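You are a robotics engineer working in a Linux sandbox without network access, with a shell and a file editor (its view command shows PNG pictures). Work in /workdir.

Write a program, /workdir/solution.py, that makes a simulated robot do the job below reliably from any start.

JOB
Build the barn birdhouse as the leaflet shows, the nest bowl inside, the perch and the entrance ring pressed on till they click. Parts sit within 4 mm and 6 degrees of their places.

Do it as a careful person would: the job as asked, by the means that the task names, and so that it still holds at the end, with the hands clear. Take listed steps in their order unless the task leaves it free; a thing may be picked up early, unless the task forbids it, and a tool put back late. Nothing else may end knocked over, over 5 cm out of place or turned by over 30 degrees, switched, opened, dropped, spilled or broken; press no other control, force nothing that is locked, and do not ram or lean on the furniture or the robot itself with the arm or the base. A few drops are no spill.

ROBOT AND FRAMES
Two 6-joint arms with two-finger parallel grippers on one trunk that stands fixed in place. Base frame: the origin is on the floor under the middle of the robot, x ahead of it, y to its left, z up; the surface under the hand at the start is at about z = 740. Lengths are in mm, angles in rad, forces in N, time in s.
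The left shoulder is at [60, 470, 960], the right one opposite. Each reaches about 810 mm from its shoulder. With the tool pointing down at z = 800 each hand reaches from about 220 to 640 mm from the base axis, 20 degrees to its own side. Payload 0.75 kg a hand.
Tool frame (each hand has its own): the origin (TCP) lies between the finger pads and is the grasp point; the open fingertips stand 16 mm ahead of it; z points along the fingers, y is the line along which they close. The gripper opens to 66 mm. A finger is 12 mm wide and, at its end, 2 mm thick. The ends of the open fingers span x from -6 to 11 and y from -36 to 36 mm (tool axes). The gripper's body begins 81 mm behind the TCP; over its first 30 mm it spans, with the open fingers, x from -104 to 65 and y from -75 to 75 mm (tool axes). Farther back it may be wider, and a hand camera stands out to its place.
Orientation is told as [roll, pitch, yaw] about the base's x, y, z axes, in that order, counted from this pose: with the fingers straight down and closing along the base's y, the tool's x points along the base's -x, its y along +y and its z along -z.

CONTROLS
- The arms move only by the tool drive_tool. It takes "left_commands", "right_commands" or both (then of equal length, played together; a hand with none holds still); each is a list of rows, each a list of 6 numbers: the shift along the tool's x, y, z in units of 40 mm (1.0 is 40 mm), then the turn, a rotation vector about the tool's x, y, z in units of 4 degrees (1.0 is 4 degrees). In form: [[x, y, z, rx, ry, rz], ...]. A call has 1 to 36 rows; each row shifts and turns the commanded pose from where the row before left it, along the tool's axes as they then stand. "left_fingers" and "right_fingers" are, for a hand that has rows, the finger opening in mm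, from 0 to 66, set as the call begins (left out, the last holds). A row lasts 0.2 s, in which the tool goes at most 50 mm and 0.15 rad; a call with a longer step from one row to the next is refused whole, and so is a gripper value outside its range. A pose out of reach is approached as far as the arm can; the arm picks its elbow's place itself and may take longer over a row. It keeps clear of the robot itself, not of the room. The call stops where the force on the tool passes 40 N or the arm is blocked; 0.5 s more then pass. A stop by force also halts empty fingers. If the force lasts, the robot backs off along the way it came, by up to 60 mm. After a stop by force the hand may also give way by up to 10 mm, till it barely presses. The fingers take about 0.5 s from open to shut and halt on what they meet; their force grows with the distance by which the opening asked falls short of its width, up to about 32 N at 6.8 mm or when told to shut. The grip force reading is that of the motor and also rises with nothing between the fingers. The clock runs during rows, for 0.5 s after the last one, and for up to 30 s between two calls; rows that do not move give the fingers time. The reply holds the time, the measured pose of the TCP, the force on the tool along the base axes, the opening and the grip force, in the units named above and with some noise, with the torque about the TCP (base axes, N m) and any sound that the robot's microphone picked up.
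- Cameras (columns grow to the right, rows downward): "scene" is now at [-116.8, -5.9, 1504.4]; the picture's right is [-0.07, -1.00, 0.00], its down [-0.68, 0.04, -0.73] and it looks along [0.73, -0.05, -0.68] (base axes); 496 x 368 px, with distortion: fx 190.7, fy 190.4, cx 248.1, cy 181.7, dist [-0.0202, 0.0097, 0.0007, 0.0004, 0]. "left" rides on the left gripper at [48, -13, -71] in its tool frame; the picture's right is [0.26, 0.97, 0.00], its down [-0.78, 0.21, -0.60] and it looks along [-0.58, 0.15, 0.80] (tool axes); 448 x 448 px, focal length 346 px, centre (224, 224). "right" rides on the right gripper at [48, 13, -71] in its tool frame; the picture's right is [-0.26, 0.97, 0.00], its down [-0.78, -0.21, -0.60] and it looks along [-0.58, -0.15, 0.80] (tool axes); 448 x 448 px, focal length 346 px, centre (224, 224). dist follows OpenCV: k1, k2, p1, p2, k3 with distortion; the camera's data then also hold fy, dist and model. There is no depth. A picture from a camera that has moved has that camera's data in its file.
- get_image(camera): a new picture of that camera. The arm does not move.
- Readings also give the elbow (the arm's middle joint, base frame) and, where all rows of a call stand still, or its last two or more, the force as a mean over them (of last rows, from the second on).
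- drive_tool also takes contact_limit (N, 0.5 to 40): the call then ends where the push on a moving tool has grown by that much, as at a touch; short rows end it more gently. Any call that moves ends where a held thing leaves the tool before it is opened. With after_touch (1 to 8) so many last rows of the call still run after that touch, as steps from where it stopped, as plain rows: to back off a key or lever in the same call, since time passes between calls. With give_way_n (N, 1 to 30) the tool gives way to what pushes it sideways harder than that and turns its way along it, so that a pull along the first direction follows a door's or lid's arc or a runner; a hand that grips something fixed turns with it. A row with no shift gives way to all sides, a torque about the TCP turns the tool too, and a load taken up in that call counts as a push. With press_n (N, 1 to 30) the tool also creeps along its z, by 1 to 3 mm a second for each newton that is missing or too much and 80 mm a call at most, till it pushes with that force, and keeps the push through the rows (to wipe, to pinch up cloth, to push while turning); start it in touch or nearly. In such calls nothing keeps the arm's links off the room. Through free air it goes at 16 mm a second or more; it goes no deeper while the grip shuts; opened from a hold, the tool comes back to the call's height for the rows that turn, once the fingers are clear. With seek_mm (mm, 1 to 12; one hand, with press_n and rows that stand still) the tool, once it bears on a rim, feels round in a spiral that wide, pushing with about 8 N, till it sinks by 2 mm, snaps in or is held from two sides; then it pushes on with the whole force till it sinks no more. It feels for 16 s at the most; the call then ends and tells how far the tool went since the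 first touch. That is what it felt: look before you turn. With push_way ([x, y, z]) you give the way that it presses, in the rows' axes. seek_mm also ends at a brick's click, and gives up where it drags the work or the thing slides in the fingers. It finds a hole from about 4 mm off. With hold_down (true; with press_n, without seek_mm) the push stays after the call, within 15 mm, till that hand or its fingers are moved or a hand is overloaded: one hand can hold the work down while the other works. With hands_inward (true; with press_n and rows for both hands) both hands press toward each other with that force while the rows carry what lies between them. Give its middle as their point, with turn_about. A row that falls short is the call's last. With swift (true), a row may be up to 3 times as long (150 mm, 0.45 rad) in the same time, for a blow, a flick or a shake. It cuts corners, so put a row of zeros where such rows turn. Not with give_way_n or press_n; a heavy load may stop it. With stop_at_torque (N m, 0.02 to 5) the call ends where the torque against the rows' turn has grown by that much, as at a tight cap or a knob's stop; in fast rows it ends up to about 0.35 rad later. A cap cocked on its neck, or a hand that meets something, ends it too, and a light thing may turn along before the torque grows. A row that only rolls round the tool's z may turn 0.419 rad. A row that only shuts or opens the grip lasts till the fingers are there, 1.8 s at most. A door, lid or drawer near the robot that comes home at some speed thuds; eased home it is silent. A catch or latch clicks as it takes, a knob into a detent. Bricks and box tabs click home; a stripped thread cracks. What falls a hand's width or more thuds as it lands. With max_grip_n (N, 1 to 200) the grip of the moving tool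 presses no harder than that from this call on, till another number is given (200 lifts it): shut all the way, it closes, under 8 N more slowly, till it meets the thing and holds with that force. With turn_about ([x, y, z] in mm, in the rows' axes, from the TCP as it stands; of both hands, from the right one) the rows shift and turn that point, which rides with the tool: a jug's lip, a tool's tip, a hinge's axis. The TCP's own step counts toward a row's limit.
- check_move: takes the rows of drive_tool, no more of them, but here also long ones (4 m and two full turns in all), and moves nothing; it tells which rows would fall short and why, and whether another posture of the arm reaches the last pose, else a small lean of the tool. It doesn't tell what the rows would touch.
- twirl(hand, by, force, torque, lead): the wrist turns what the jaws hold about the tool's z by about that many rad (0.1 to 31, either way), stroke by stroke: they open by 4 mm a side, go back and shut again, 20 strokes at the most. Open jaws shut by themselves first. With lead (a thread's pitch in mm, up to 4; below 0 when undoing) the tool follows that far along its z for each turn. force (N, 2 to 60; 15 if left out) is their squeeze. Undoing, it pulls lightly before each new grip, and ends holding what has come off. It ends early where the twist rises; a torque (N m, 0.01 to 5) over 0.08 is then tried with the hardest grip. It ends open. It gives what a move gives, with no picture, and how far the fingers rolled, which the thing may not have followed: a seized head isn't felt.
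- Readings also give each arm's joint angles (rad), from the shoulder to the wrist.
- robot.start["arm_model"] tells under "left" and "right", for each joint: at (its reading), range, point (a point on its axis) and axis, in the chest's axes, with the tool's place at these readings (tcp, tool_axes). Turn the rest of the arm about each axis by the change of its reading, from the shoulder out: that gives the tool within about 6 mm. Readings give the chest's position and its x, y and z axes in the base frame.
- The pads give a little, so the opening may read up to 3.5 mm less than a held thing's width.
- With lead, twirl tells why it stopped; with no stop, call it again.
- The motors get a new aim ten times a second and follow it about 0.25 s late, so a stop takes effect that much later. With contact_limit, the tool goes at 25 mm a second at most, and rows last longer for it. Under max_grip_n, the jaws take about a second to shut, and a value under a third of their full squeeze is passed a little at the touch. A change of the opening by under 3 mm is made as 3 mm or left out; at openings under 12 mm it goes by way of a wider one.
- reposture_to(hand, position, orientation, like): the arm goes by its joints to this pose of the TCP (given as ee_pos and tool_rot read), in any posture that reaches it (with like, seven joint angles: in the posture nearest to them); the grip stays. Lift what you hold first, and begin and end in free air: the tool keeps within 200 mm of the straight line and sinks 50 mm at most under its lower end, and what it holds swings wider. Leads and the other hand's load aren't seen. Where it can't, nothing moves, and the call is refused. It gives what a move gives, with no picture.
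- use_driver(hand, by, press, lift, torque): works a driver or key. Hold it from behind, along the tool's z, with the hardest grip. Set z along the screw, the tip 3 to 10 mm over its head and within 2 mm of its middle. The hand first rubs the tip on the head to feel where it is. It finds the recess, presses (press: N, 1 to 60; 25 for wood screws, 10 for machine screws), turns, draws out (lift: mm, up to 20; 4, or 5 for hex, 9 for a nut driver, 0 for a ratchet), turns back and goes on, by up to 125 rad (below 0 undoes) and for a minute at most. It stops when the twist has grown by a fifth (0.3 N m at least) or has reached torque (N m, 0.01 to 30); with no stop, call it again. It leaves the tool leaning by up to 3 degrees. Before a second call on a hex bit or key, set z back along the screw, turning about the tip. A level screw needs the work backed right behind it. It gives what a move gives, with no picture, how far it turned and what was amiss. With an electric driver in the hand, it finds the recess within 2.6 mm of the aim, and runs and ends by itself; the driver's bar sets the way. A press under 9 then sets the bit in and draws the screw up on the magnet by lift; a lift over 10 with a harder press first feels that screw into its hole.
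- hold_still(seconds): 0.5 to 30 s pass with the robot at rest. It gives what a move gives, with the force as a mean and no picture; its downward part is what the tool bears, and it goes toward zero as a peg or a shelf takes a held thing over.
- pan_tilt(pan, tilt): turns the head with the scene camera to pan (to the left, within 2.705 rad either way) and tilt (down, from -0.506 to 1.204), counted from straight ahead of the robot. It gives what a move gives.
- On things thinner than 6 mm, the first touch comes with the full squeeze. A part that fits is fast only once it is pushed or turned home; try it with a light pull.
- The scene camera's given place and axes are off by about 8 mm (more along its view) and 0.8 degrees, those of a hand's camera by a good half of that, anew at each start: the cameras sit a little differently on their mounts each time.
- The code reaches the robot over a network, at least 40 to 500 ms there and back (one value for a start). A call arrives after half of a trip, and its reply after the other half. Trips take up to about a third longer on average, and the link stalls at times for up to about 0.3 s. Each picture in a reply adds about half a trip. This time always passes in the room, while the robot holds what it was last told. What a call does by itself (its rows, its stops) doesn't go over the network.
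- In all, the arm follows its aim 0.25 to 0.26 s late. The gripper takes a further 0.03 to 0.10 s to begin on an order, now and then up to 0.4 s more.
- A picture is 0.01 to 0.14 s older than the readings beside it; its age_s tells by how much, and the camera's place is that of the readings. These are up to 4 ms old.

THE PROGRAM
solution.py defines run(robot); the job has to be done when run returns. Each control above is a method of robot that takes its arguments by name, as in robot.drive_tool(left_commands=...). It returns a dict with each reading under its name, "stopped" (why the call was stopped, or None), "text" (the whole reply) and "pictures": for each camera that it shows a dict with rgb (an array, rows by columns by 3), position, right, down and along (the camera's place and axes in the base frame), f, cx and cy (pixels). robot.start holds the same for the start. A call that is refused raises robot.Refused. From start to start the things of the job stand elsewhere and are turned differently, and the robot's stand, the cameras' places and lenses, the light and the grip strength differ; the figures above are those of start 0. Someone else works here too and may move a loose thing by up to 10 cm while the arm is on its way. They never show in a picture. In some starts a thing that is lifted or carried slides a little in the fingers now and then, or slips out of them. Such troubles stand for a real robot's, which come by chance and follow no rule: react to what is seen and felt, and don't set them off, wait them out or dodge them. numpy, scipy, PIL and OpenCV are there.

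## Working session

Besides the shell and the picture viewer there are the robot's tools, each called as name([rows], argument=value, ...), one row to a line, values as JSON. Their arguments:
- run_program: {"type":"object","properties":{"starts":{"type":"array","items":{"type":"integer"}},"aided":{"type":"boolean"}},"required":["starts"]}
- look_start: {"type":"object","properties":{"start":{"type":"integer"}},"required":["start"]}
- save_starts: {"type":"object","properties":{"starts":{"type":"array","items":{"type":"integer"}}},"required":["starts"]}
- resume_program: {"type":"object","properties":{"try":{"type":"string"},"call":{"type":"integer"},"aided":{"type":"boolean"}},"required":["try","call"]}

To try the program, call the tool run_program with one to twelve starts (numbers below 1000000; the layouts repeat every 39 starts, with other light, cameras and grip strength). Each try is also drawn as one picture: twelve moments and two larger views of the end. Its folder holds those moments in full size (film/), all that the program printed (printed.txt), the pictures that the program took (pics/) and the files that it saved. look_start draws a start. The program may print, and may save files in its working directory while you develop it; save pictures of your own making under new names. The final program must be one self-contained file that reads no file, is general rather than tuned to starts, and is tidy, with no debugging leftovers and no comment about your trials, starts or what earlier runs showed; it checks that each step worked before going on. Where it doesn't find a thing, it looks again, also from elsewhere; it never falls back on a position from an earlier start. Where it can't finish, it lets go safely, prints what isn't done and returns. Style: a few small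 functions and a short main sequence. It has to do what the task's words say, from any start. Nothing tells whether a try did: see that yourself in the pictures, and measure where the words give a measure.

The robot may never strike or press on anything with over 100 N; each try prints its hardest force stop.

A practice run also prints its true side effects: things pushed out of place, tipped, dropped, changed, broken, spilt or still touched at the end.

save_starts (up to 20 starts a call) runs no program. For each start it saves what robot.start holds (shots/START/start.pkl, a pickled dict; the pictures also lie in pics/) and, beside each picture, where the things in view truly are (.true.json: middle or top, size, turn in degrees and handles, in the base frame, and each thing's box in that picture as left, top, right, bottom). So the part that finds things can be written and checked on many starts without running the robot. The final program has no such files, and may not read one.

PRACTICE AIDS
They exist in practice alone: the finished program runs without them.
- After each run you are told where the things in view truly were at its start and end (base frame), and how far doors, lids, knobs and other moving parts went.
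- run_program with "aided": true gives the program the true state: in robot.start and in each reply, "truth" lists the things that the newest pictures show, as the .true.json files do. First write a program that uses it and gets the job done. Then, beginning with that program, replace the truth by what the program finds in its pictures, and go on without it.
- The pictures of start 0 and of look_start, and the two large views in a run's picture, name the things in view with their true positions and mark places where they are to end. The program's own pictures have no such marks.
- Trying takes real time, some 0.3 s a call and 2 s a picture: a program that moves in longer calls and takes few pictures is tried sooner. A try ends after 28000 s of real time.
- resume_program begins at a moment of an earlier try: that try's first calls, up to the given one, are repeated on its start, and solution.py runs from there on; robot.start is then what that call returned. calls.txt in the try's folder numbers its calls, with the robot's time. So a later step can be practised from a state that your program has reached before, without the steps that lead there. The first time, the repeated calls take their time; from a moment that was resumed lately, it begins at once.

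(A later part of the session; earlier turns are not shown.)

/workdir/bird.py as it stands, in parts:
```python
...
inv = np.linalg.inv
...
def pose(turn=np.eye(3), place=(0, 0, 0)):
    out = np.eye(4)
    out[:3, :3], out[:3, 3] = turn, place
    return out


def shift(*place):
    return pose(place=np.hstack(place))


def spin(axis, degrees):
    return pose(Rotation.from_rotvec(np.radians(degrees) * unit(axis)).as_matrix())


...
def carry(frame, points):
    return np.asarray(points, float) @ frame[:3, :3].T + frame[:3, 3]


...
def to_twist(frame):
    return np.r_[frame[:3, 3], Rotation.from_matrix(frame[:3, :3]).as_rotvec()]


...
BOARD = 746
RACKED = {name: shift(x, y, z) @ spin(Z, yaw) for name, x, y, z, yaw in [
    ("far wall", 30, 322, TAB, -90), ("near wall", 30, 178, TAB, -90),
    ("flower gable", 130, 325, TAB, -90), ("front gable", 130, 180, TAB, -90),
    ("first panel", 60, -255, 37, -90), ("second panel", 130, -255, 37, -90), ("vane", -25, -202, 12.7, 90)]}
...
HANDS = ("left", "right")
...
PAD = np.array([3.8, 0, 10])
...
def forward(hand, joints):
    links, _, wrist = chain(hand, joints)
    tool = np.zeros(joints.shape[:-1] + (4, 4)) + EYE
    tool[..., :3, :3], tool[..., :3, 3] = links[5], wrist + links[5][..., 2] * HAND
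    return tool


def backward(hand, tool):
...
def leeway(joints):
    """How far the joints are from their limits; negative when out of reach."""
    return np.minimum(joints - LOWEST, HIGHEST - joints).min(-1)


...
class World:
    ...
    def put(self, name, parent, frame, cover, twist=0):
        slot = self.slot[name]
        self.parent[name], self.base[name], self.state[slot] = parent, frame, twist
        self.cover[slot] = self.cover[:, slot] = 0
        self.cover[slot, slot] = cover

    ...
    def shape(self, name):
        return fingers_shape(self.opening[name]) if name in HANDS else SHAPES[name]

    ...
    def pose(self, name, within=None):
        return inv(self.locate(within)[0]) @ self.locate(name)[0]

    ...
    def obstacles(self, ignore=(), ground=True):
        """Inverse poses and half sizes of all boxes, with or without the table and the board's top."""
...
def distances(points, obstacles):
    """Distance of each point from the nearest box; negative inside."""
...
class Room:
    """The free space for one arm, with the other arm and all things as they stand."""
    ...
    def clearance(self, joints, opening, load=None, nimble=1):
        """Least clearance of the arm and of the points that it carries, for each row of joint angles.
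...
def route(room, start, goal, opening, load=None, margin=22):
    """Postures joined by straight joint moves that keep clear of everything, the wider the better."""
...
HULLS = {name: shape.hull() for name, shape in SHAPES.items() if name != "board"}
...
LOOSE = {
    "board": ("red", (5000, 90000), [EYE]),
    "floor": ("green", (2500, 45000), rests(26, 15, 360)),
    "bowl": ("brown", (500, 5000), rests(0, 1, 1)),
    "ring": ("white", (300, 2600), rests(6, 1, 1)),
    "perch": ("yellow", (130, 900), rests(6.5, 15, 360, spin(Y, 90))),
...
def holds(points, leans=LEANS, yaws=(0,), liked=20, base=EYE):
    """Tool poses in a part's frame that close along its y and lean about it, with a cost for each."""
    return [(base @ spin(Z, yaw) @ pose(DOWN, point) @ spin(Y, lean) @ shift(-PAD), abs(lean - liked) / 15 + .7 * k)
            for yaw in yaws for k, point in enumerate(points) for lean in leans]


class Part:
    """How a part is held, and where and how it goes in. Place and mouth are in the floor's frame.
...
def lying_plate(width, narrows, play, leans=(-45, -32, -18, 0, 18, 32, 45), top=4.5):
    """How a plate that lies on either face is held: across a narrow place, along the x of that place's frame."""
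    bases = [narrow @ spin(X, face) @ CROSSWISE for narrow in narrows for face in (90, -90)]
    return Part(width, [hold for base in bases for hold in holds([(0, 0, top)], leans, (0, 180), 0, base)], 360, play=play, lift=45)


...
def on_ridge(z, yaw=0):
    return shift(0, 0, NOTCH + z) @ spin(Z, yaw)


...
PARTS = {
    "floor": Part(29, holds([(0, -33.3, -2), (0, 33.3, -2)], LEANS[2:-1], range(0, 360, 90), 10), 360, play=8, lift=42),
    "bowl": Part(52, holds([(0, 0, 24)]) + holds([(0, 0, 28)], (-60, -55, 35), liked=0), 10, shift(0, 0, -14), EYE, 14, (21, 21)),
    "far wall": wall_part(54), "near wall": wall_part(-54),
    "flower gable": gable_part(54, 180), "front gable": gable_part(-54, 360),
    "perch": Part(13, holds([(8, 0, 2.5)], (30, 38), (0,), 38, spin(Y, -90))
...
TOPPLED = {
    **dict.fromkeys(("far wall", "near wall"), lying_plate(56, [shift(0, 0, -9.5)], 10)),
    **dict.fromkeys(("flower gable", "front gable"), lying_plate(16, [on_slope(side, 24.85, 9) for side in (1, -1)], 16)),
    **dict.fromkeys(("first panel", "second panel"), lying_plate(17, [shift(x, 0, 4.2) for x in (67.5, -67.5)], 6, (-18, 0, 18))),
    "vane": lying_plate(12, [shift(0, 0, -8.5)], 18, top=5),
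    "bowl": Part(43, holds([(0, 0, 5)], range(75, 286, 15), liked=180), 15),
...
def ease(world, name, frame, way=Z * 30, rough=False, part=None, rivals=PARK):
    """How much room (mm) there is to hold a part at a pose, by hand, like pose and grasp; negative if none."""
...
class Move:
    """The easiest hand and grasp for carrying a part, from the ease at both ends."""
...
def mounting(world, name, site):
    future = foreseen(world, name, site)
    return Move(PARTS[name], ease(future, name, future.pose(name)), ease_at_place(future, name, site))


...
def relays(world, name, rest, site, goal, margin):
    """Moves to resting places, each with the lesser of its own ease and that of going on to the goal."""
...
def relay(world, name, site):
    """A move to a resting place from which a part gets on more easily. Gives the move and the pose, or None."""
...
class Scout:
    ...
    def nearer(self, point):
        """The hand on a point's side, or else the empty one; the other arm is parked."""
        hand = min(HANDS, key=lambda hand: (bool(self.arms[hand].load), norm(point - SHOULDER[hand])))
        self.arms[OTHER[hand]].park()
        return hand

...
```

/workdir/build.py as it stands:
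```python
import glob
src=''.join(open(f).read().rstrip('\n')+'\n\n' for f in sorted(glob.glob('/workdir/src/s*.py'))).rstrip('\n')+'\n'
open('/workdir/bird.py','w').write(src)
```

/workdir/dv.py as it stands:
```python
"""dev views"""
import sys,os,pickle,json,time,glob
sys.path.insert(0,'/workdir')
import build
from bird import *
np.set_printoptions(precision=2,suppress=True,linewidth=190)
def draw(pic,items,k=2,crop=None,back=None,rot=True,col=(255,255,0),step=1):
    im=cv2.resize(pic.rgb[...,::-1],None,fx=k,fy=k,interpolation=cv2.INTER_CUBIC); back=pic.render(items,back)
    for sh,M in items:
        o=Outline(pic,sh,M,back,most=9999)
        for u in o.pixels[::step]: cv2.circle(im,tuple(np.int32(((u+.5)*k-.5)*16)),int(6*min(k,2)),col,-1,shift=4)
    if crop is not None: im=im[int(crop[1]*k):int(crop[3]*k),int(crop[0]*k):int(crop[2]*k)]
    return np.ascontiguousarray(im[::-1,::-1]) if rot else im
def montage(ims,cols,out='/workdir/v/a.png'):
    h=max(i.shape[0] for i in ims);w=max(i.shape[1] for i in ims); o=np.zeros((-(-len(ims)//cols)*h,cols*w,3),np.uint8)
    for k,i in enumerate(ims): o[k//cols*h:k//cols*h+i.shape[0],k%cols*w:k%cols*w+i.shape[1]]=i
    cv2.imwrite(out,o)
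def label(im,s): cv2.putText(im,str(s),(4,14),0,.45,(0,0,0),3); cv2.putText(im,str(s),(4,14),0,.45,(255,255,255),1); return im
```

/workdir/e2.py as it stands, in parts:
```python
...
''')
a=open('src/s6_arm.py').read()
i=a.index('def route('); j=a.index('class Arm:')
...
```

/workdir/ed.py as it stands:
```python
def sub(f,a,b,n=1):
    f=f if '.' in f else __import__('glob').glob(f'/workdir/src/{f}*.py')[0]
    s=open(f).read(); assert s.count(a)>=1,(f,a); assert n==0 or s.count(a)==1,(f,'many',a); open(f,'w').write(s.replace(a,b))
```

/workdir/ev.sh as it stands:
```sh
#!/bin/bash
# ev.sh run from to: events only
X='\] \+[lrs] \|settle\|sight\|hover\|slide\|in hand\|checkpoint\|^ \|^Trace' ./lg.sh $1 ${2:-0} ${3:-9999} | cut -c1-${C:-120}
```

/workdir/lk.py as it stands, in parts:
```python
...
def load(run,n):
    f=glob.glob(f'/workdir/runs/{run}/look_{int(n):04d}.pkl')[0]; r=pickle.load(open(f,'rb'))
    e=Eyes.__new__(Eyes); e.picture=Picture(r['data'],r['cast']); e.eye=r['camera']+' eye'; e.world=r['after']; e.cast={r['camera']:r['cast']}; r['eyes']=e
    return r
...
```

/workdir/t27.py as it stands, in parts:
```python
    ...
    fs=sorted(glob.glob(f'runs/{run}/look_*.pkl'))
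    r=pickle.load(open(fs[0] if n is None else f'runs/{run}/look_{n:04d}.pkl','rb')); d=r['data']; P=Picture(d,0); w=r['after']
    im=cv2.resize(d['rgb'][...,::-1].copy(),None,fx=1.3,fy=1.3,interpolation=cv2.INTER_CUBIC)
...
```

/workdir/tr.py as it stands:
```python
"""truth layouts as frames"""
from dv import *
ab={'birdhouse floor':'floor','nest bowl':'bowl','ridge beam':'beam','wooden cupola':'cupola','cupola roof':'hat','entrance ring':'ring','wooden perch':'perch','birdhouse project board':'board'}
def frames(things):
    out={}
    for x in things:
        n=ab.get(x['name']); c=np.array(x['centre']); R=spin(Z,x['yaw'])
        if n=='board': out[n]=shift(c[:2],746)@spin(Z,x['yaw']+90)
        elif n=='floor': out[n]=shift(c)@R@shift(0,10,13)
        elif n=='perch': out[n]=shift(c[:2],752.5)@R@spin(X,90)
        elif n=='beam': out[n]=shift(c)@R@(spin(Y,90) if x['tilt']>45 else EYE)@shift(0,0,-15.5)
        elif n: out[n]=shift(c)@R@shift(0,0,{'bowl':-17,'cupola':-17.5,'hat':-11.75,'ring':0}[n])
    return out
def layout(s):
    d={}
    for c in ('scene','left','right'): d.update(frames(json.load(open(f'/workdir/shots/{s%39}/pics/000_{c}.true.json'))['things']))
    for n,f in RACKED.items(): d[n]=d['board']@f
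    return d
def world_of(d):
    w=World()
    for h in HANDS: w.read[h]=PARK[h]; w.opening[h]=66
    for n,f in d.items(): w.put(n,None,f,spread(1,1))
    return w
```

View /workdir/v/a.png

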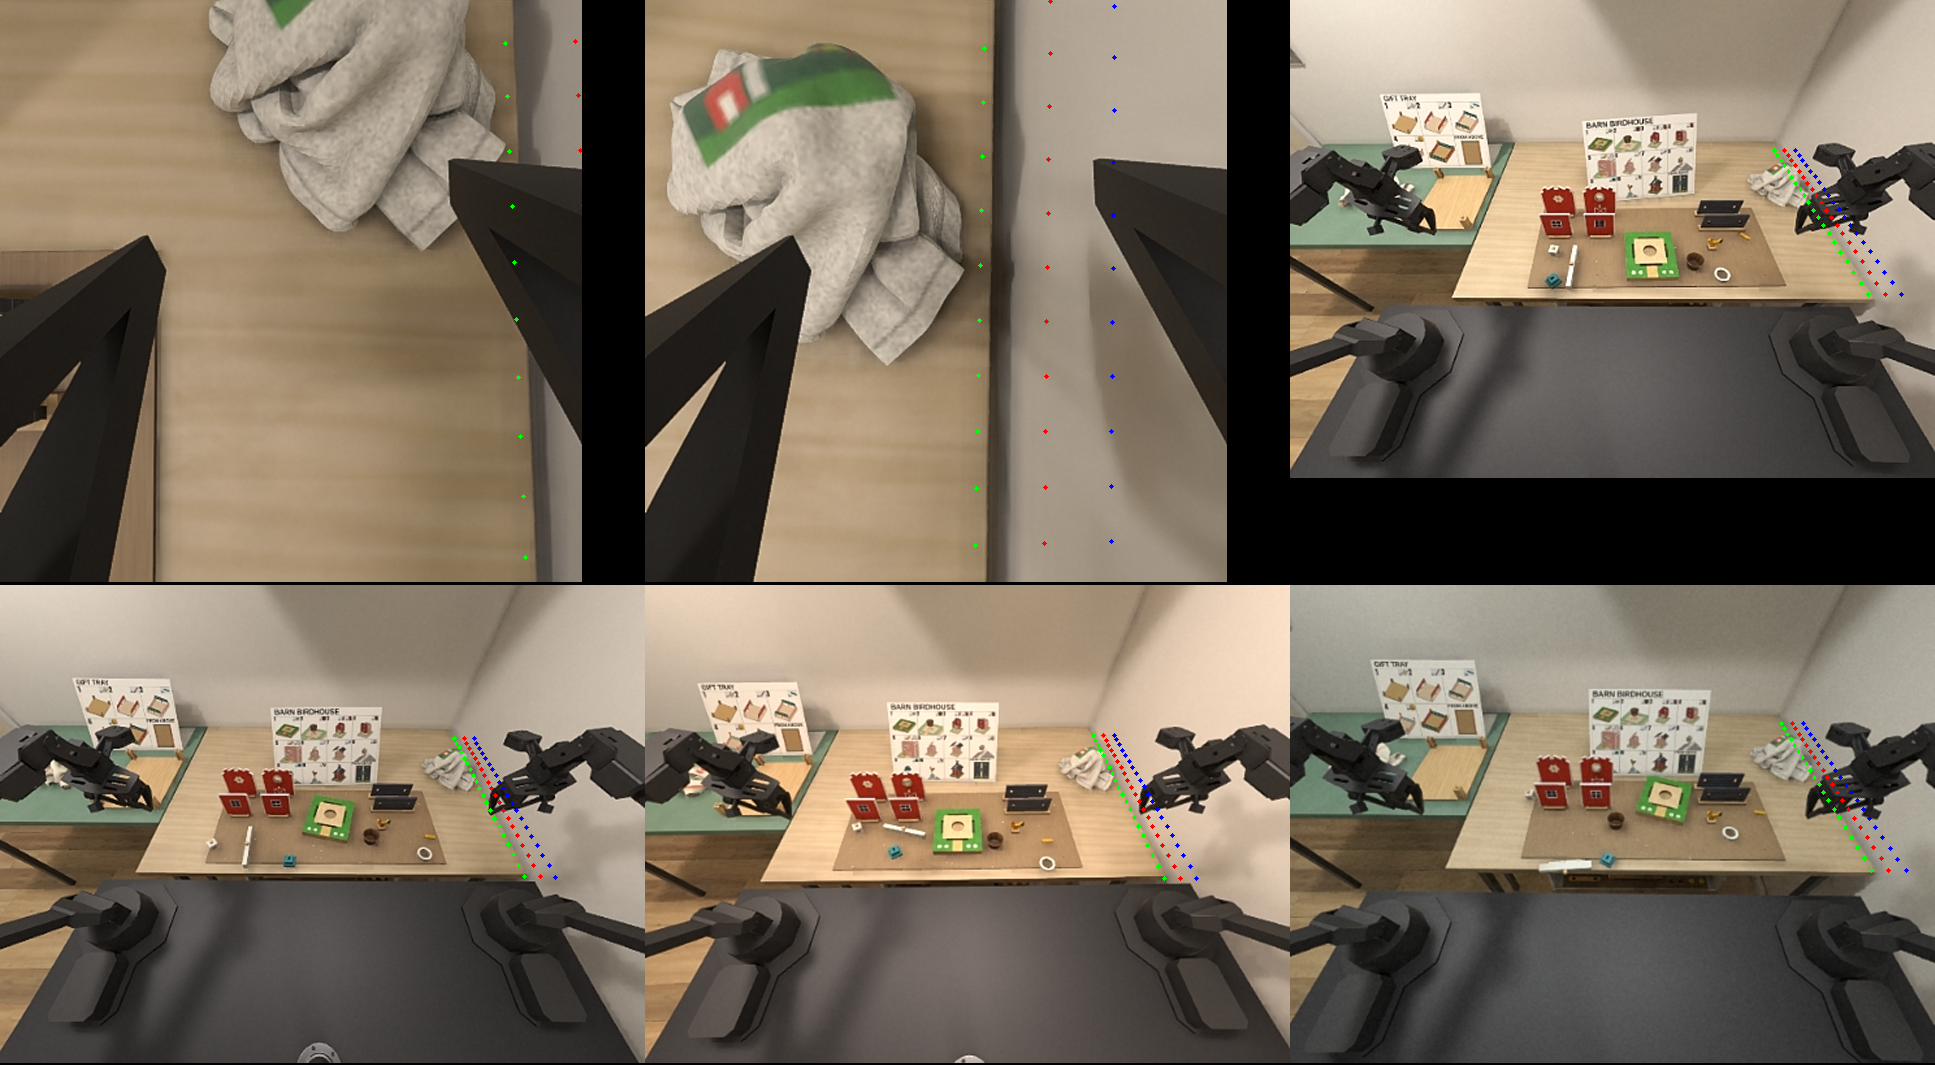

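```bash
cd /workdir && cat > e4.py <<'E'
from ed import sub
sub('s2','''    """The project board with its racks, the table under it and the leaflet behind it."""''','''    """The project board with its racks, the table under it, the leaflet behind it, and the wall and the cloth to its right."""''')
sub('s2','''    shape.boxes = np.r_[shape.boxes, steps]''','''    shape.boxes = np.r_[shape.boxes, steps, [[(-999, -999, -99), (999, -662, 999)], [(230, -999, -99), (999, -450, 80)]]]''')
sub('s8','''                 spare=holds([(2.5, 0, 33)], (35, 45, 55), liked=0) + holds([(2.5, 0, 34.5)], (68, 80, 90), liked=0)),''','''                 spare=holds([(2.5, 0, 33)], (35, 45, 55), liked=0)),''')
sub('s8','''on_ridge(0), on_ridge(11), 11, (7, 58),
                 spare''','''on_ridge(0), on_ridge(11), 11, (7, 58), spare''')
sub('s8','''    "bowl": Part(43,''','''    "beam": lying_plate(28, [shift(0, y, 10) @ spin((1, 1, 1), -120) for y in (20, -20, 40, -40)], 14, top=7),
    "bowl": Part(43,''')
sub('s8','''def relays(world, name, rest, site, goal, margin):''','''def relays(world, name, part, rest, site, goal, margin):''')
sub('s8','ease(world, name, source), site if','ease(world, name, source, part=part), site if')
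sub('s8','''        there = ease(world, name, frame, rough=True).max(1)
        first, second = np.minimum(picking.max(1), there).max(), np.minimum(there, goal.max(1)).max()
''','''        there = {held: ease(world, name, frame, rough=True, part=held).max(1) for held in {part, PARTS[name]}}
        first, second = np.minimum(picking.max(1), there[part]).max(), np.minimum(there[PARTS[name]], goal.max(1)).max()
''')
sub('s8','''        move = Move(PARTS[name], picking, ease(world, name, frame))''','''        move = Move(part, picking, ease(world, name, frame, part=part))''')
sub('s8','relays(world, name, LOOSE[name][2][0], site','relays(world, name, PARTS[name], LOOSE[name][2][0], site')
sub('s8','''        by_peg = np.where(PARTS[name].spare & (PARTS[name].costs < 4), 12, -20) + 0 * goal
        options = list(relays(world, name, shift(''','''        by_peg = np.where(PARTS[name].spare, 12, -20) + 0 * goal
        options = list(relays(world, name, TOPPLED[name], shift(''')
sub('s1','from scipy.spatial.distance import cdist','from scipy.sparse.csgraph import dijkstra\nfrom scipy.spatial import KDTree\nfrom scipy.spatial.distance import cdist')
sub('s6','''class Arm:
''','''def level_route(world, room, goal, opening, load):
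    """Postures that carry the heavy floor on low and level, round things rather than over them; else any route."""
    hand, held = room.hand, world.pose("floor", room.hand)
    spots = np.array([shift(x, y, 0) for x in range(-80, 241, 20) for y in range(-240, 241, 20)])
    frames = spots[:, None] @ forward(hand, goal) @ held @ np.array([spin(Z, yaw) for yaw in range(0, 360, 12)])
    joints = backward(hand, frames.reshape(-1, 4, 4) @ inv(held))
    joints = joints[(leeway(joints) > .02) & (joints[:, 1] < max(1.06, goal[1], world.joints(hand)[1]))]
    joints = np.vstack([world.joints(hand), goal, joints[room.clearance(joints, opening, load) > 5]])
    frames = forward(hand, joints) @ held
    shadow = (load @ frames[:, :3, :3].transpose(0, 2, 1) + frames[:, None, :3, 3]) * [1, 1, 0] + Z * (BOARD + 9)
    toll = 1 + np.maximum(22 - distances(shadow, world.obstacles(["floor"], ground=False)).min(1), 0) ** 2 / 60
    tree = KDTree(np.c_[frames[:, :2, 3], frames[:, :2, 0] * 90, joints * 25])
    steps = tree.sparse_distance_matrix(tree, 38, output_type="coo_matrix")
    steps.data = (steps.data + 1) * toll[steps.col]
    onward, way = dijkstra(steps.tocsr(), indices=1, return_predecessors=True)[1], [0]
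    while onward[way[-1]] >= 0:
        way.append(onward[way[-1]])
    log('level route', way[-1], toll[way].round(), to_twist(frames[1] @ inv(frames[0]))[5])
    if way[-1] != 1:
        return route(room, joints[0], goal, opening, load)
    return np.vstack([joints[0], (joints[way[:-1]] + joints[way[1:]]) / 2, goal])


class Arm:
''')
sub('s6','''            way = route(room, self.joints(), goal, *bulk)
''','''            way = level_route(self.world, room, goal, *bulk) if self.load == "floor" else route(room, self.joints(), goal, *bulk)
''')
sub('s7','''        if name in RACKED:
            frame, sink, tilt''','''        if name in RACKED or name == "floor" and name in self.fallen:
            frame, sink, tilt''')
sub('s7','''        onto = name in self.fallen and (''','''        onto = name in self.fallen - {"floor"} and (''')
sub('sa','''        if holder in (*HANDS, "floor"):
            self.eyes.fallen.add(name)
''','')
sub('sa','''        if name == "floor":
            hand = self.nearer(''','''        if holder in (*HANDS, "floor"):
            self.eyes.fallen.add(name)
        if name == "floor":
            hand = self.nearer(''')
sub('sa','''        arm.load, arm.unladen = name, arm.sag
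''','''        arm.load, arm.unladen = name, arm.sag
        self.eyes.fallen.discard(name)
''')
E
python e4.py; python build.py; cat > t28.py <<'E'
import sys,pickle,glob,time,re
import bird
from bird import *
np.set_printoptions(precision=0,suppress=True,linewidth=190)
bird.log=print
print(len(HULLS['floor']))
for run in sys.argv[1:]:
    L=open(f'{run}/log.txt').read()
    for m in re.finditer(r'\[(\d+) \d+s\] in hand floor',L):
        n=int(m.group(1)); w=pickle.load(open(f'{run}/look_{n:04d}.pkl','rb'))['after']; h=w.parent['floor']
        nx=[f for f in sorted(glob.glob(f'{run}/look_*.pkl')) if int(f[-8:-4])>n][0]; w2=pickle.load(open(nx,'rb'))['before']
        b=w.pose('board'); goal=w2.joints(h)
        if w2.opening[h]>30: goal=backward(h,shift(carry(b,(-98,12-b[1,3],26+42)))@inv(w.pose('floor',h)))
        room=Room(w,h,['floor']); load=carry(w.pose('floor',h),HULLS['floor']); t=time.time()
        way=level_route(w,room,goal,27,load); F=forward(h,way)@w.pose('floor',h)
        print(run,h,round(time.time()-t,1),'clear',room.clearance(way,27,load).min().round(),'zmax',F[:,2,3].max().round())
E
python t28.py runs/039_start2*
```

```text
546
level route 1 [ 1.  1.  1.  1.  1.  1.  1.  1.  5. 16. 16. 16. 16. 13.  9. 10.  9. 11.  3.  1.  1.  1.  1.] 1.7944992979189867
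runs/039_start234 right 8.1 clear 13.0 zmax 824.0
level route 1 [ 1.  1.  1.  1.  1.  1.  1.  1.  1.  1.  1.  1.  1.  1.  1.  1.  1.  1.  1.  1.  1.  1.  2. 14.] 1.5956621964518818
runs/039_start235 right 7.4 clear 22.0 zmax 827.0
level route 1 [ 1.  1.  1.  1.  1.  1.  1.  1.  1.  1.  1.  1.  1.  1.  1.  1.  3. 14.] 2.9761199086728265
runs/039_start237 right 5.2 clear 33.0 zmax 825.0
level route 1 [ 1.  1.  1.  1.  1.  7. 14. 13. 13. 13. 17. 17. 17. 17. 17. 17. 17. 17. 17. 14. 14. 13. 14. 12.  3.  1.  1.  1.  1. 12.] 1.6762762781195144
runs/039_start239 right 4.1 clear 3.0 zmax 825.0
level route 1 [5. 2. 1. 1. 1. 1. 2. 9. 3. 2. 1. 1. 3. 9. 2. 1. 1. 1. 1. 1. 1. 1. 1. 1. 1. 1.] 1.5537766752160844
runs/039_start240 right 6.4 clear 11.0 zmax 822.0
level route 1 [1. 1. 1. 1. 1. 1. 1. 1. 1.] -1.8211064352577038
runs/039_start242 right 5.1 clear 18.0 zmax 827.0
level route 1 [1. 1. 1. 1. 1. 1. 1. 3.] 1.56499094735892
runs/039_start244 right 4.7 clear 19.0 zmax 824.0
level route 1 [ 2.  1.  1.  1.  1.  1.  1.  1.  1.  1.  1.  7. 15. 15. 15. 15. 15. 15. 15. 15. 15. 15. 15.  8.  2.  1.  1.  1.  1.] 1.3607912131536681
runs/039_start246 right 4.2 clear 6.0 zmax 825.0
level route 1 [ 1.  1.  1.  1.  1.  1.  1.  3. 15. 15. 15. 15. 15. 15. 15. 15. 15. 15. 11.  1.  1.  1.  1.  1.] 1.5615104858187094
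runs/039_start246 right 4.8 clear 16.0 zmax 827.0
level route 1 [1. 1. 1. 1. 1.] -0.48856537093688596
runs/039_start248 right 4.8 clear 16.0 zmax 823.0
level route 1 [2. 1. 1. 1. 1. 1. 1. 1. 1. 1. 1. 1. 1. 1. 1. 1. 1. 1. 1.] -2.635319822074818
runs/039_start248 left 6.8 clear 34.0 zmax 828.0
level route 1 [12.  8.  1.  1.  1.  1.  1.  1.  1.  1.  1.  1.  1.] -1.5436261799716582
runs/039_start252 right 7.4 clear 8.0 zmax 821.0
level route 1 [11.  3.  1.  1.  1.  1.  1.  2.  2.  2.  4.  2.  1.  1.  3. 13.] 1.8724226751558721
runs/039_start255 right 4.6 clear 13.0 zmax 824.0
level route 1 [1. 1. 1. 1. 1. 1. 1. 1. 1. 1. 1. 1. 5. 9. 4. 5. 1. 1. 1. 1. 1. 1. 1.] 1.5450186521433564
runs/039_start258 left 7.0 clear 9.0 zmax 820.0
level route 1 [1. 1. 1. 3.] -0.7113423541029135
runs/039_start258 right 6.2 clear 25.0 zmax 827.0
```

```bash
cd /workdir && cat > e4.py <<'E'
s=open('src/s6_arm.py').read()
i=s.index('def level_route'); j=s.index('class Arm:')
s=s[:i]+'''def level_route(world, room, goal, opening, load):
    """Postures that carry the heavy floor on low and level, round things rather than over them; else any route."""
    hand, held, things = room.hand, world.pose("floor", room.hand), world.obstacles(["floor"], ground=False)

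    def toll(rows):
        tools, clear = forward(hand, rows), room.clearance(rows, opening, load)
        shadow = (load @ tools[:, :3, :3].transpose(0, 2, 1) + tools[:, None, :3, 3]) * [1, 1, 0] + Z * (BOARD + 9)
        beside = distances(shadow, things).min(1)
        return 1 + np.maximum(22 - beside, 0) ** 2 / 60 + np.maximum(22 - clear, 0) ** 3 / 40

    spots = np.array([shift(x, y, 0) for x in range(-80, 241, 20) for y in range(-240, 241, 20)])
    frames = spots[:, None] @ forward(hand, goal) @ held @ np.array([spin(Z, yaw) for yaw in range(0, 360, 12)])
    joints = backward(hand, frames.reshape(-1, 4, 4) @ inv(held))
    joints = joints[(leeway(joints) > .02) & (joints[:, 1] < max(1.06, goal[1], world.joints(hand)[1]))]
    joints = np.vstack([world.joints(hand), goal, joints])
    frames, tolls = forward(hand, joints) @ held, np.concatenate([toll(rows) for rows in np.array_split(joints, 60)])
    tree = KDTree(np.c_[frames[:, :2, 3], frames[:, :2, 0] * 90, joints * 25])
    steps = tree.sparse_distance_matrix(tree, 38, output_type="coo_matrix")
    steps.data = (steps.data + 1) * tolls[steps.col]
    onward, way = dijkstra(steps.tocsr(), indices=1, return_predecessors=True)[1], [0]
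    while onward[way[-1]] >= 0:
        way.append(onward[way[-1]])
    log('level route', way[-1], tolls[way].round(), to_twist(frames[1] @ inv(frames[0]))[5])
    if way[-1] != 1 or tolls[way].max() > max(70, *tolls[:2]):
        return route(room, joints[0], goal, opening, load)
    return np.vstack([joints[0], (joints[way[:-1]] + joints[way[1:]]) / 2, goal])


'''+s[j:]
open('src/s6_arm.py','w').write(s)
E
python e4.py; python build.py; /usr/bin/time -v python t28.py runs/039_start2* runs/037_start2* 2>&1 | grep -v "^\s[A-LN-Z]" | sed 's/\.  */ /g' | cut -c1-150
```

```text
bash: line 171: /usr/bin/time: No such file or directory
```

```bash
cd /workdir && echo "import resource; print(resource.getrusage(0).ru_maxrss/1e3)" >> t28.py; python t28.py runs/039_start2* runs/037_start2* 2>&1 | sed 's/\.  */ /g' | cut -c1-130 | paste - - | cut -c13-210
```

```text
ute 1 [ 1 1 1 1 1 1 1 1 1 6 19 11 16 16 14 18 12 2 2 9 3 2 1 1 1 1.] 1.7944992979189867
rt234 right 6.3 clear 16.0 zmax 824.0	level route 1 [1 1 1 1 1 1 1 1 1 1 1 1 1 1 1 1 1 1 1 1 1 1 1.] 1.5956621964518818
rt235 right 6.5 clear 22.0 zmax 827.0	level route 1 [1 1 1 1 1 1 1 1 1 1 1 1 1 1 1 2.] 2.9761199086728265
rt237 right 5.6 clear 33.0 zmax 825.0	level route 1 [ 6 2 1 1 1 1 1 6 13 14 13 13 18 18 18 17 18 18 18 18 18 17 13 14 13 12 4 1 1 1 1 3.] 1.6762762781195144
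rt239 right 4.9 clear 18.0 zmax 825.0	level route 1 [5 1 1 2 1 1 1 1 1 1 1 1 1 1 1 1 1 1 1 1 1 1 1 1 1.] 1.5537766752160844
rt240 right 7.3 clear 17.0 zmax 822.0	level route 1 [3 1 1 1 1 1 1 1 1 1.] -1.8211064352577038
rt242 right 5.1 clear 18.0 zmax 827.0	level route 1 [1 1 1 1 1 1 1 1.] 1.56499094735892
rt244 right 5.0 clear 26.0 zmax 824.0	level route 1 [ 1 1 1 1 1 1 1 1 2 2 10 17 17 17 17 98 58 17 17 17 17 17 18 3 1 1 1 1 1.] 1.3607912131536681
rt246 right 5.7 clear 31.0 zmax 948.0	level route 1 [ 1 1 1 1 1 1 6 18 18 18 18 18 18 18 18 19 19 20 4 1 1 1 1 1.] 1.5615104858187094
rt246 right 5.1 clear 16.0 zmax 827.0	level route 1 [2 1 1 1 1 1.] -0.48856537093688596
rt248 right 4.9 clear 19.0 zmax 823.0	level route 1 [1 1 1 1 1 1 1 1 1 1 1 1 1 1 1 1 1 1.] -2.635319822074818
rt248 left 6.3 clear 34.0 zmax 828.0	level route 1 [1 1 1 1 1 1 1 1 1.] -1.5436261799716582
rt252 right 6.5 clear 26.0 zmax 821.0	level route 1 [4 1 1 1 1 1 1 2 4 1 2 1 1 1 1 2 3 1 1 1 1.] 1.8724226751558721
rt255 right 4.5 clear 17.0 zmax 823.0	level route 1 [ 1 1 1 1 1 1 1 1 1 1 1 12 18 1 11 13 1 1 1 1 1 1 1.] 1.5450186521433564
rt258 left 7.2 clear 17.0 zmax 820.0	level route 1 [1 1 1 1.] -0.7113423541029135
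rt258 right 6.7 clear 25.0 zmax 827.0	level route 1 [1 1 1 1 1 1 1 1 1.] -1.773151263705611
rt203 right 5.7 clear 35.0 zmax 825.0	level route 1 [1 1 1 1 1 1 1.] 0.9427151547097415
rt204 right 5.2 clear 23.0 zmax 826.0	level route 1 [1 1 1 1 1.] -0.5051623107943354
rt209 right 5.1 clear 20.0 zmax 826.0	level route 1 [1 1 1 1 1 1 1 1 1 1 1 1 1 1 1 1 1 1.] -2.6374094130576697
rt209 left 6.2 clear 32.0 zmax 824.0	level route 1 [2 1 1 1 1 1 1 3 3 1 2 1 1 1 1 3 6 1 1 1.] 1.8687856918956622
rt216 right 4.8 clear 16.0 zmax 825.0	level route 1 [20 2 1 1 1 1 2 2 3 1 2 1.] -0.7289159020236982
rt217 right 4.5 clear 14.0 zmax 826.0	level route 1 [1 1 1 1 1 1 1 1.] 0.29346934568828464
rt223 right 6.7 clear 20.0 zmax 828.0	level route 1 [1 1 1 1 1 1 1 1 1 1 1 1 1 1 1 1 1.] 2.881258455850655
rt224 right 4.9 clear 23.0 zmax 825.0	level route 1 [1 1 1 1 1 1 1 1 1 1 1 1 1 1 1 1 1 1 1 1 1.] 2.0814016891569884
rt225 right 6.7 clear 25.0 zmax 823.0	level route 1 [1 1 1 1 1 1 1.] -0.19946871898370633
rt227 right 3.6 clear 28.0 zmax 826.0	level route 1 [70 1 1 1 1 1 1 1 1 1 1 1 1 1 1 1 1 1.] -3.066815209189649
rt228 left 7.2 clear 8.0 zmax 824.0	level route 0 [1.] -0.10135952402433702
rt231 right 5.8 clear 28.0 zmax 991.0	level route 1 [1 1 1 1 1 1 1.] -0.01473202896999116
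rt233 right 5.1 clear 34.0 zmax 826.0	173.152
```

```bash
cd /workdir && ./ev.sh 037_start231 60 130 | grep -i "floor\|skid" | head; python - <<'E'
from ed import sub
sub('s6','max(1.06, goal[1], world.joints(hand)[1]))]','max(1.06, goal[1], world.joints(hand)[1]) + .02)]')
E
python build.py; python t28.py runs/037_start231 runs/039_start246 | cut -c1-200; python - <<'E'
from tr import *
np.set_printoptions(precision=2,suppress=True)
d=layout(4)
for k,v in d.items(): print(k,v[:3,3],v[:3,1],v[:3,2])
E
ls runs | grep "start\(4\|43\|82\|121\|160\|199\)$"
```

```text
[93 297s] plan floor right 10.8 z [ 0.34 0. -0.94]
[101 312s] gripped floor 26.8 [-0.01 0.51 0.04 -0.12 0.06 -0.12]
[102 313s] skid [ 0.35 0.86 1.38 -0.15 0.58 0.36]
[113 336s] TROUBLE the floor is not where it was
[116 346s] spot score floor 0.32
[118 352s] spot score floor 0.31
[120 361s] spot score floor 0.23
[123 369s] spot score floor 0.46
[125 371s] spot score floor 0.36
[127 374s] spot score floor 0.4
546
level route 0 [1.] -0.10135952402433702
runs/037_start231 right 6.3 clear 28.0 zmax 991.0
level route 1 [ 1.  1.  1.  1.  1.  1.  1.  1.  1.  1.  2. 10. 17. 17. 17. 17. 98. 58. 17. 17. 17. 18. 18. 12.  3.  1.  1.  1.  1.  1.] 1.3607912131536681
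runs/039_start246 right 6.0 clear 31.0 zmax 948.0
level route 1 [ 1.  1.  1.  1.  1.  1.  1. 12. 19. 19. 18. 18. 18. 18. 18. 19. 19. 20.  4.  1.  1.  1.  1.  1.] 1.5615104858187094
runs/039_start246 right 5.2 clear 16.0 zmax 827.0
127.996
floor [440.65 -38.01 772.  ] [-0.03  1.    0.  ] [0. 0. 1.]
bowl [ 547. -199.  746.] [-0.96 -0.29  0.  ] [0. 0. 1.]
beam [754.49 223.46 747.  ] [-0.03 -1.    0.  ] [-1.    0.03  0.  ]
cupola [444.  306.  745.5] [0.99 0.16 0.  ] [0. 0. 1.]
hat [463.   136.   746.25] [0.44 0.9  0.  ] [0. 0. 1.]
ring [ 412. -270.  752.] [-0.21  0.98  0.  ] [0. 0. 1.]
perch [ 432.  -434.   752.5] [0. 0. 1.] [-0.63 -0.78  0.  ]
board [550. -70. 746.] [0. 1. 0.] [0. 0. 1.]
far wall [580.  252.  758.6] [1. 0. 0.] [0. 0. 1.]
near wall [580.  108.  758.6] [1. 0. 0.] [0. 0. 1.]
flower gable [680.  255.  758.6] [1. 0. 0.] [0. 0. 1.]
front gable [680.  110.  758.6] [1. 0. 0.] [0. 0. 1.]
first panel [ 610. -325.  783.] [1. 0. 0.] [0. 0. 1.]
second panel [ 680. -325.  783.] [1. 0. 0.] [0. 0. 1.]
vane [ 525.  -272.   758.7] [-1.  0.  0.] [0. 0. 1.]
035_start4
```

look_start(start=238)

```text
time: 0.0
left_ee_pos: [300.1, 741.6, 990.0]
left_tool_rot: [-0.028, 0.025, 0.0]
left_ft_force: [0.4, -0.7, 0.2]
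left_moment: [-0.01, 0.05, 0.01]
left_gripper_width: 66.0
left_gripper_force: 0.1
left_joint angles: [-0.848, 0.061, 0.0, 1.733, 0.0, 1.386, -0.848]
left_elbow: [111.0, 527.8, 1255.8]
right_ee_pos: [326.5, -135.9, 992.0]
right_tool_rot: [-0.012, 0.009, 0.002]
right_ft_force: [0.6, -0.8, 0.3]
right_moment: [-0.04, -0.02, -0.02]
right_gripper_width: 66.0
right_gripper_force: 0.2
right_joint angles: [0.897, 0.255, 0.0, 1.461, 0.0, 1.44, 0.895]
right_elbow: [143.0, -365.9, 1235.1]
chest position: [-0.1, -0.0, 960.0]
chest axes: [[1.0, 0.0, 0.0], [0.0, 1.0, 0.0], [0.0, 0.0, 1.0]]
head pan, tilt: [-0.042, 0.649]
pictures: runs/040_start238/pics/000_scene.png, runs/040_start238/pics/000_right.png, runs/040_start238/pics/000_left.png
```

```bash
cd /workdir && ls runs/035_start4 runs/035_start4/pics | head -20; python - <<'E'
import cv2,numpy as np,pickle
im=cv2.imread('shots/4/pics/000_scene.png') 
import glob; print(glob.glob('shots/4/pics/*png'))
im=pickle.load(open('shots/4/start.pkl','rb'))['pictures']['scene']['rgb'][...,::-1]
cv2.imwrite('v/a.png',np.hstack([cv2.resize(im,None,fx=1.9,fy=1.9,interpolation=cv2.INTER_CUBIC)[:690],cv2.resize(im[170:285,140:255],None,fx=6,fy=6,interpolation=cv2.INTER_CUBIC)]))
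E
cat tr.py | head -50
```

```text
runs/035_start4:
pics

runs/035_start4/pics:
000_left.json
000_left.png
000_right.json
000_right.png
000_scene.json
000_scene.png
['shots/4/pics/000_scene.png', 'shots/4/pics/000_left.png', 'shots/4/pics/000_right.png']
"""truth layouts as frames"""
from dv import *
ab={'birdhouse floor':'floor','nest bowl':'bowl','ridge beam':'beam','wooden cupola':'cupola','cupola roof':'hat','entrance ring':'ring','wooden perch':'perch','birdhouse project board':'board'}
def frames(things):
    out={}
    for x in things:
        n=ab.get(x['name']); c=np.array(x['centre']); R=spin(Z,x['yaw'])
        if n=='board': out[n]=shift(c[:2],746)@spin(Z,x['yaw']+90)
        elif n=='floor': out[n]=shift(c)@R@shift(0,10,13)
        elif n=='perch': out[n]=shift(c[:2],752.5)@R@spin(X,90)
        elif n=='beam': out[n]=shift(c)@R@(spin(Y,90) if x['tilt']>45 else EYE)@shift(0,0,-15.5)
        elif n: out[n]=shift(c)@R@shift(0,0,{'bowl':-17,'cupola':-17.5,'hat':-11.75,'ring':0}[n])
    return out
def layout(s):
    d={}
    for c in ('scene','left','right'): d.update(frames(json.load(open(f'/workdir/shots/{s%39}/pics/000_{c}.true.json'))['things']))
    for n,f in RACKED.items(): d[n]=d['board']@f
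    return d
def world_of(d):
    w=World()
    for h in HANDS: w.read[h]=PARK[h]; w.opening[h]=66
    for n,f in d.items(): w.put(n,None,f,spread(1,1))
    return w
```

View /workdir/v/a.png

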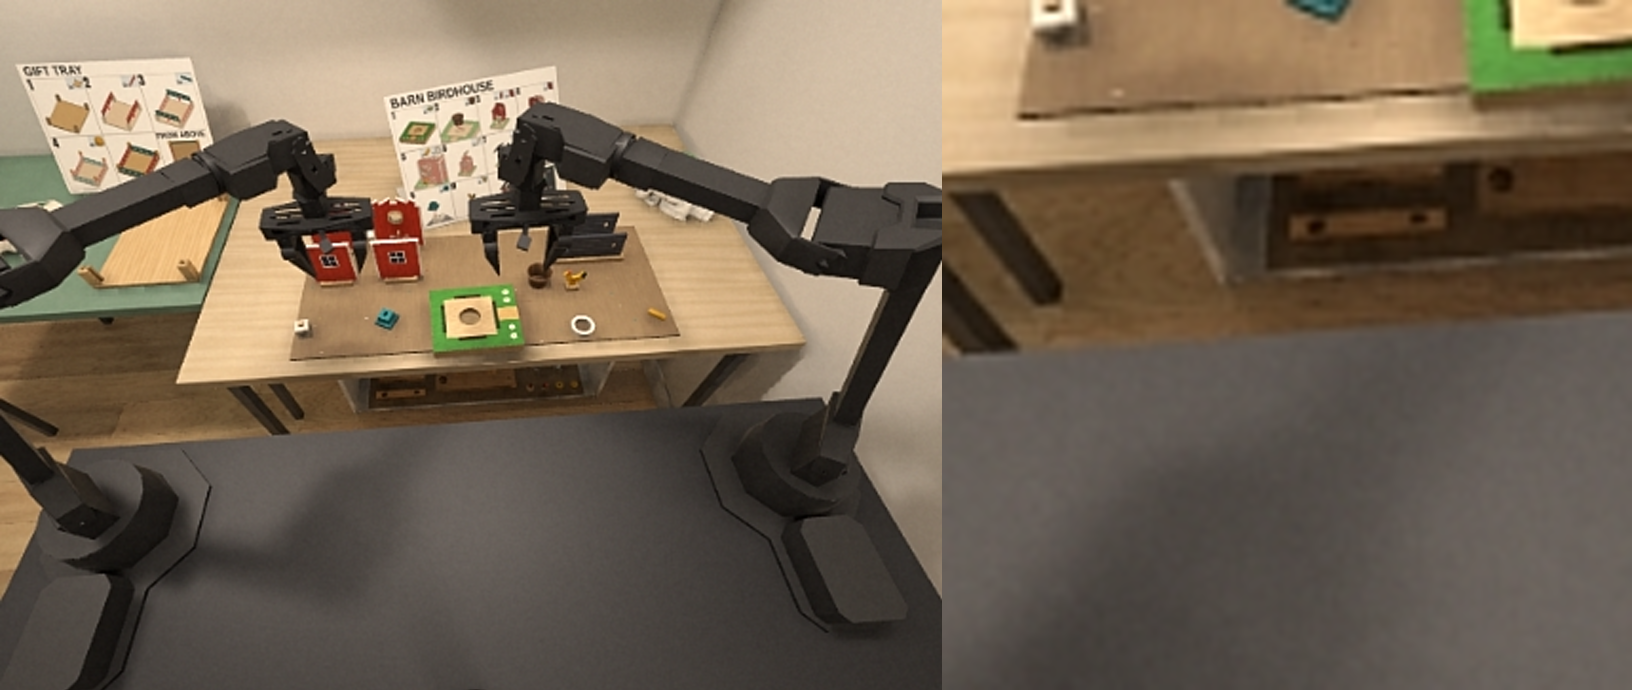

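```bash
cd /workdir && cat > t29.py <<'E'
import sys,pickle,time
import bird
from bird import *
np.set_printoptions(precision=2,suppress=True,linewidth=190)
bird.log=print
for run,n in (('039_start248',398),('039_start255',49)):
    w=pickle.load(open(f'runs/{run}/look_{n:04d}.pkl','rb'))['after']; b=w.pose('board'); site=shift(carry(b,(-98,12-b[1,3],26)))
    for k in range(2):
        t=time.time(); m,F=relay(w,'beam',site); T=w.pose('beam')@m.grasp
        print(run,m.hand,m.part.width,m.ease,'pad',carry(m.grasp,PAD),'z',T[:3,2],'to',F[:3,3],F[:3,2],round(time.time()-t,1)); w.put('beam',None,F,0)
    print(mounting(w,'beam',site).ease)
E
python t29.py
```

```text
039_start248 left 28 11.675191624972463 pad [-7. 40. 10.] z [-0.01 -0.   -1.  ] to [370.38 258.18 750.76] [-1.   -0.01  0.01] 2.0
039_start248 left 13 4.613176303733156 pad [-2.5  0.  33. ] z [ 0.7   0.   -0.71] to [370.61 233.17 747.84] [0.01 0.   1.  ] 6.5
10.339085956136188
039_start255 left 28 10.805788213804705 pad [-7. 40. 10.] z [-0.  0. -1.] to [421.34 156.07 753.16] [-0.5   0.87 -0.  ] 1.3
039_start255 left 13 8.007065653362327 pad [-2.5  0.  33. ] z [ 0.35 -0.61 -0.71] to [421.34 156.06 750.16] [0. 0. 1.] 0.9
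10.318239880358034
```

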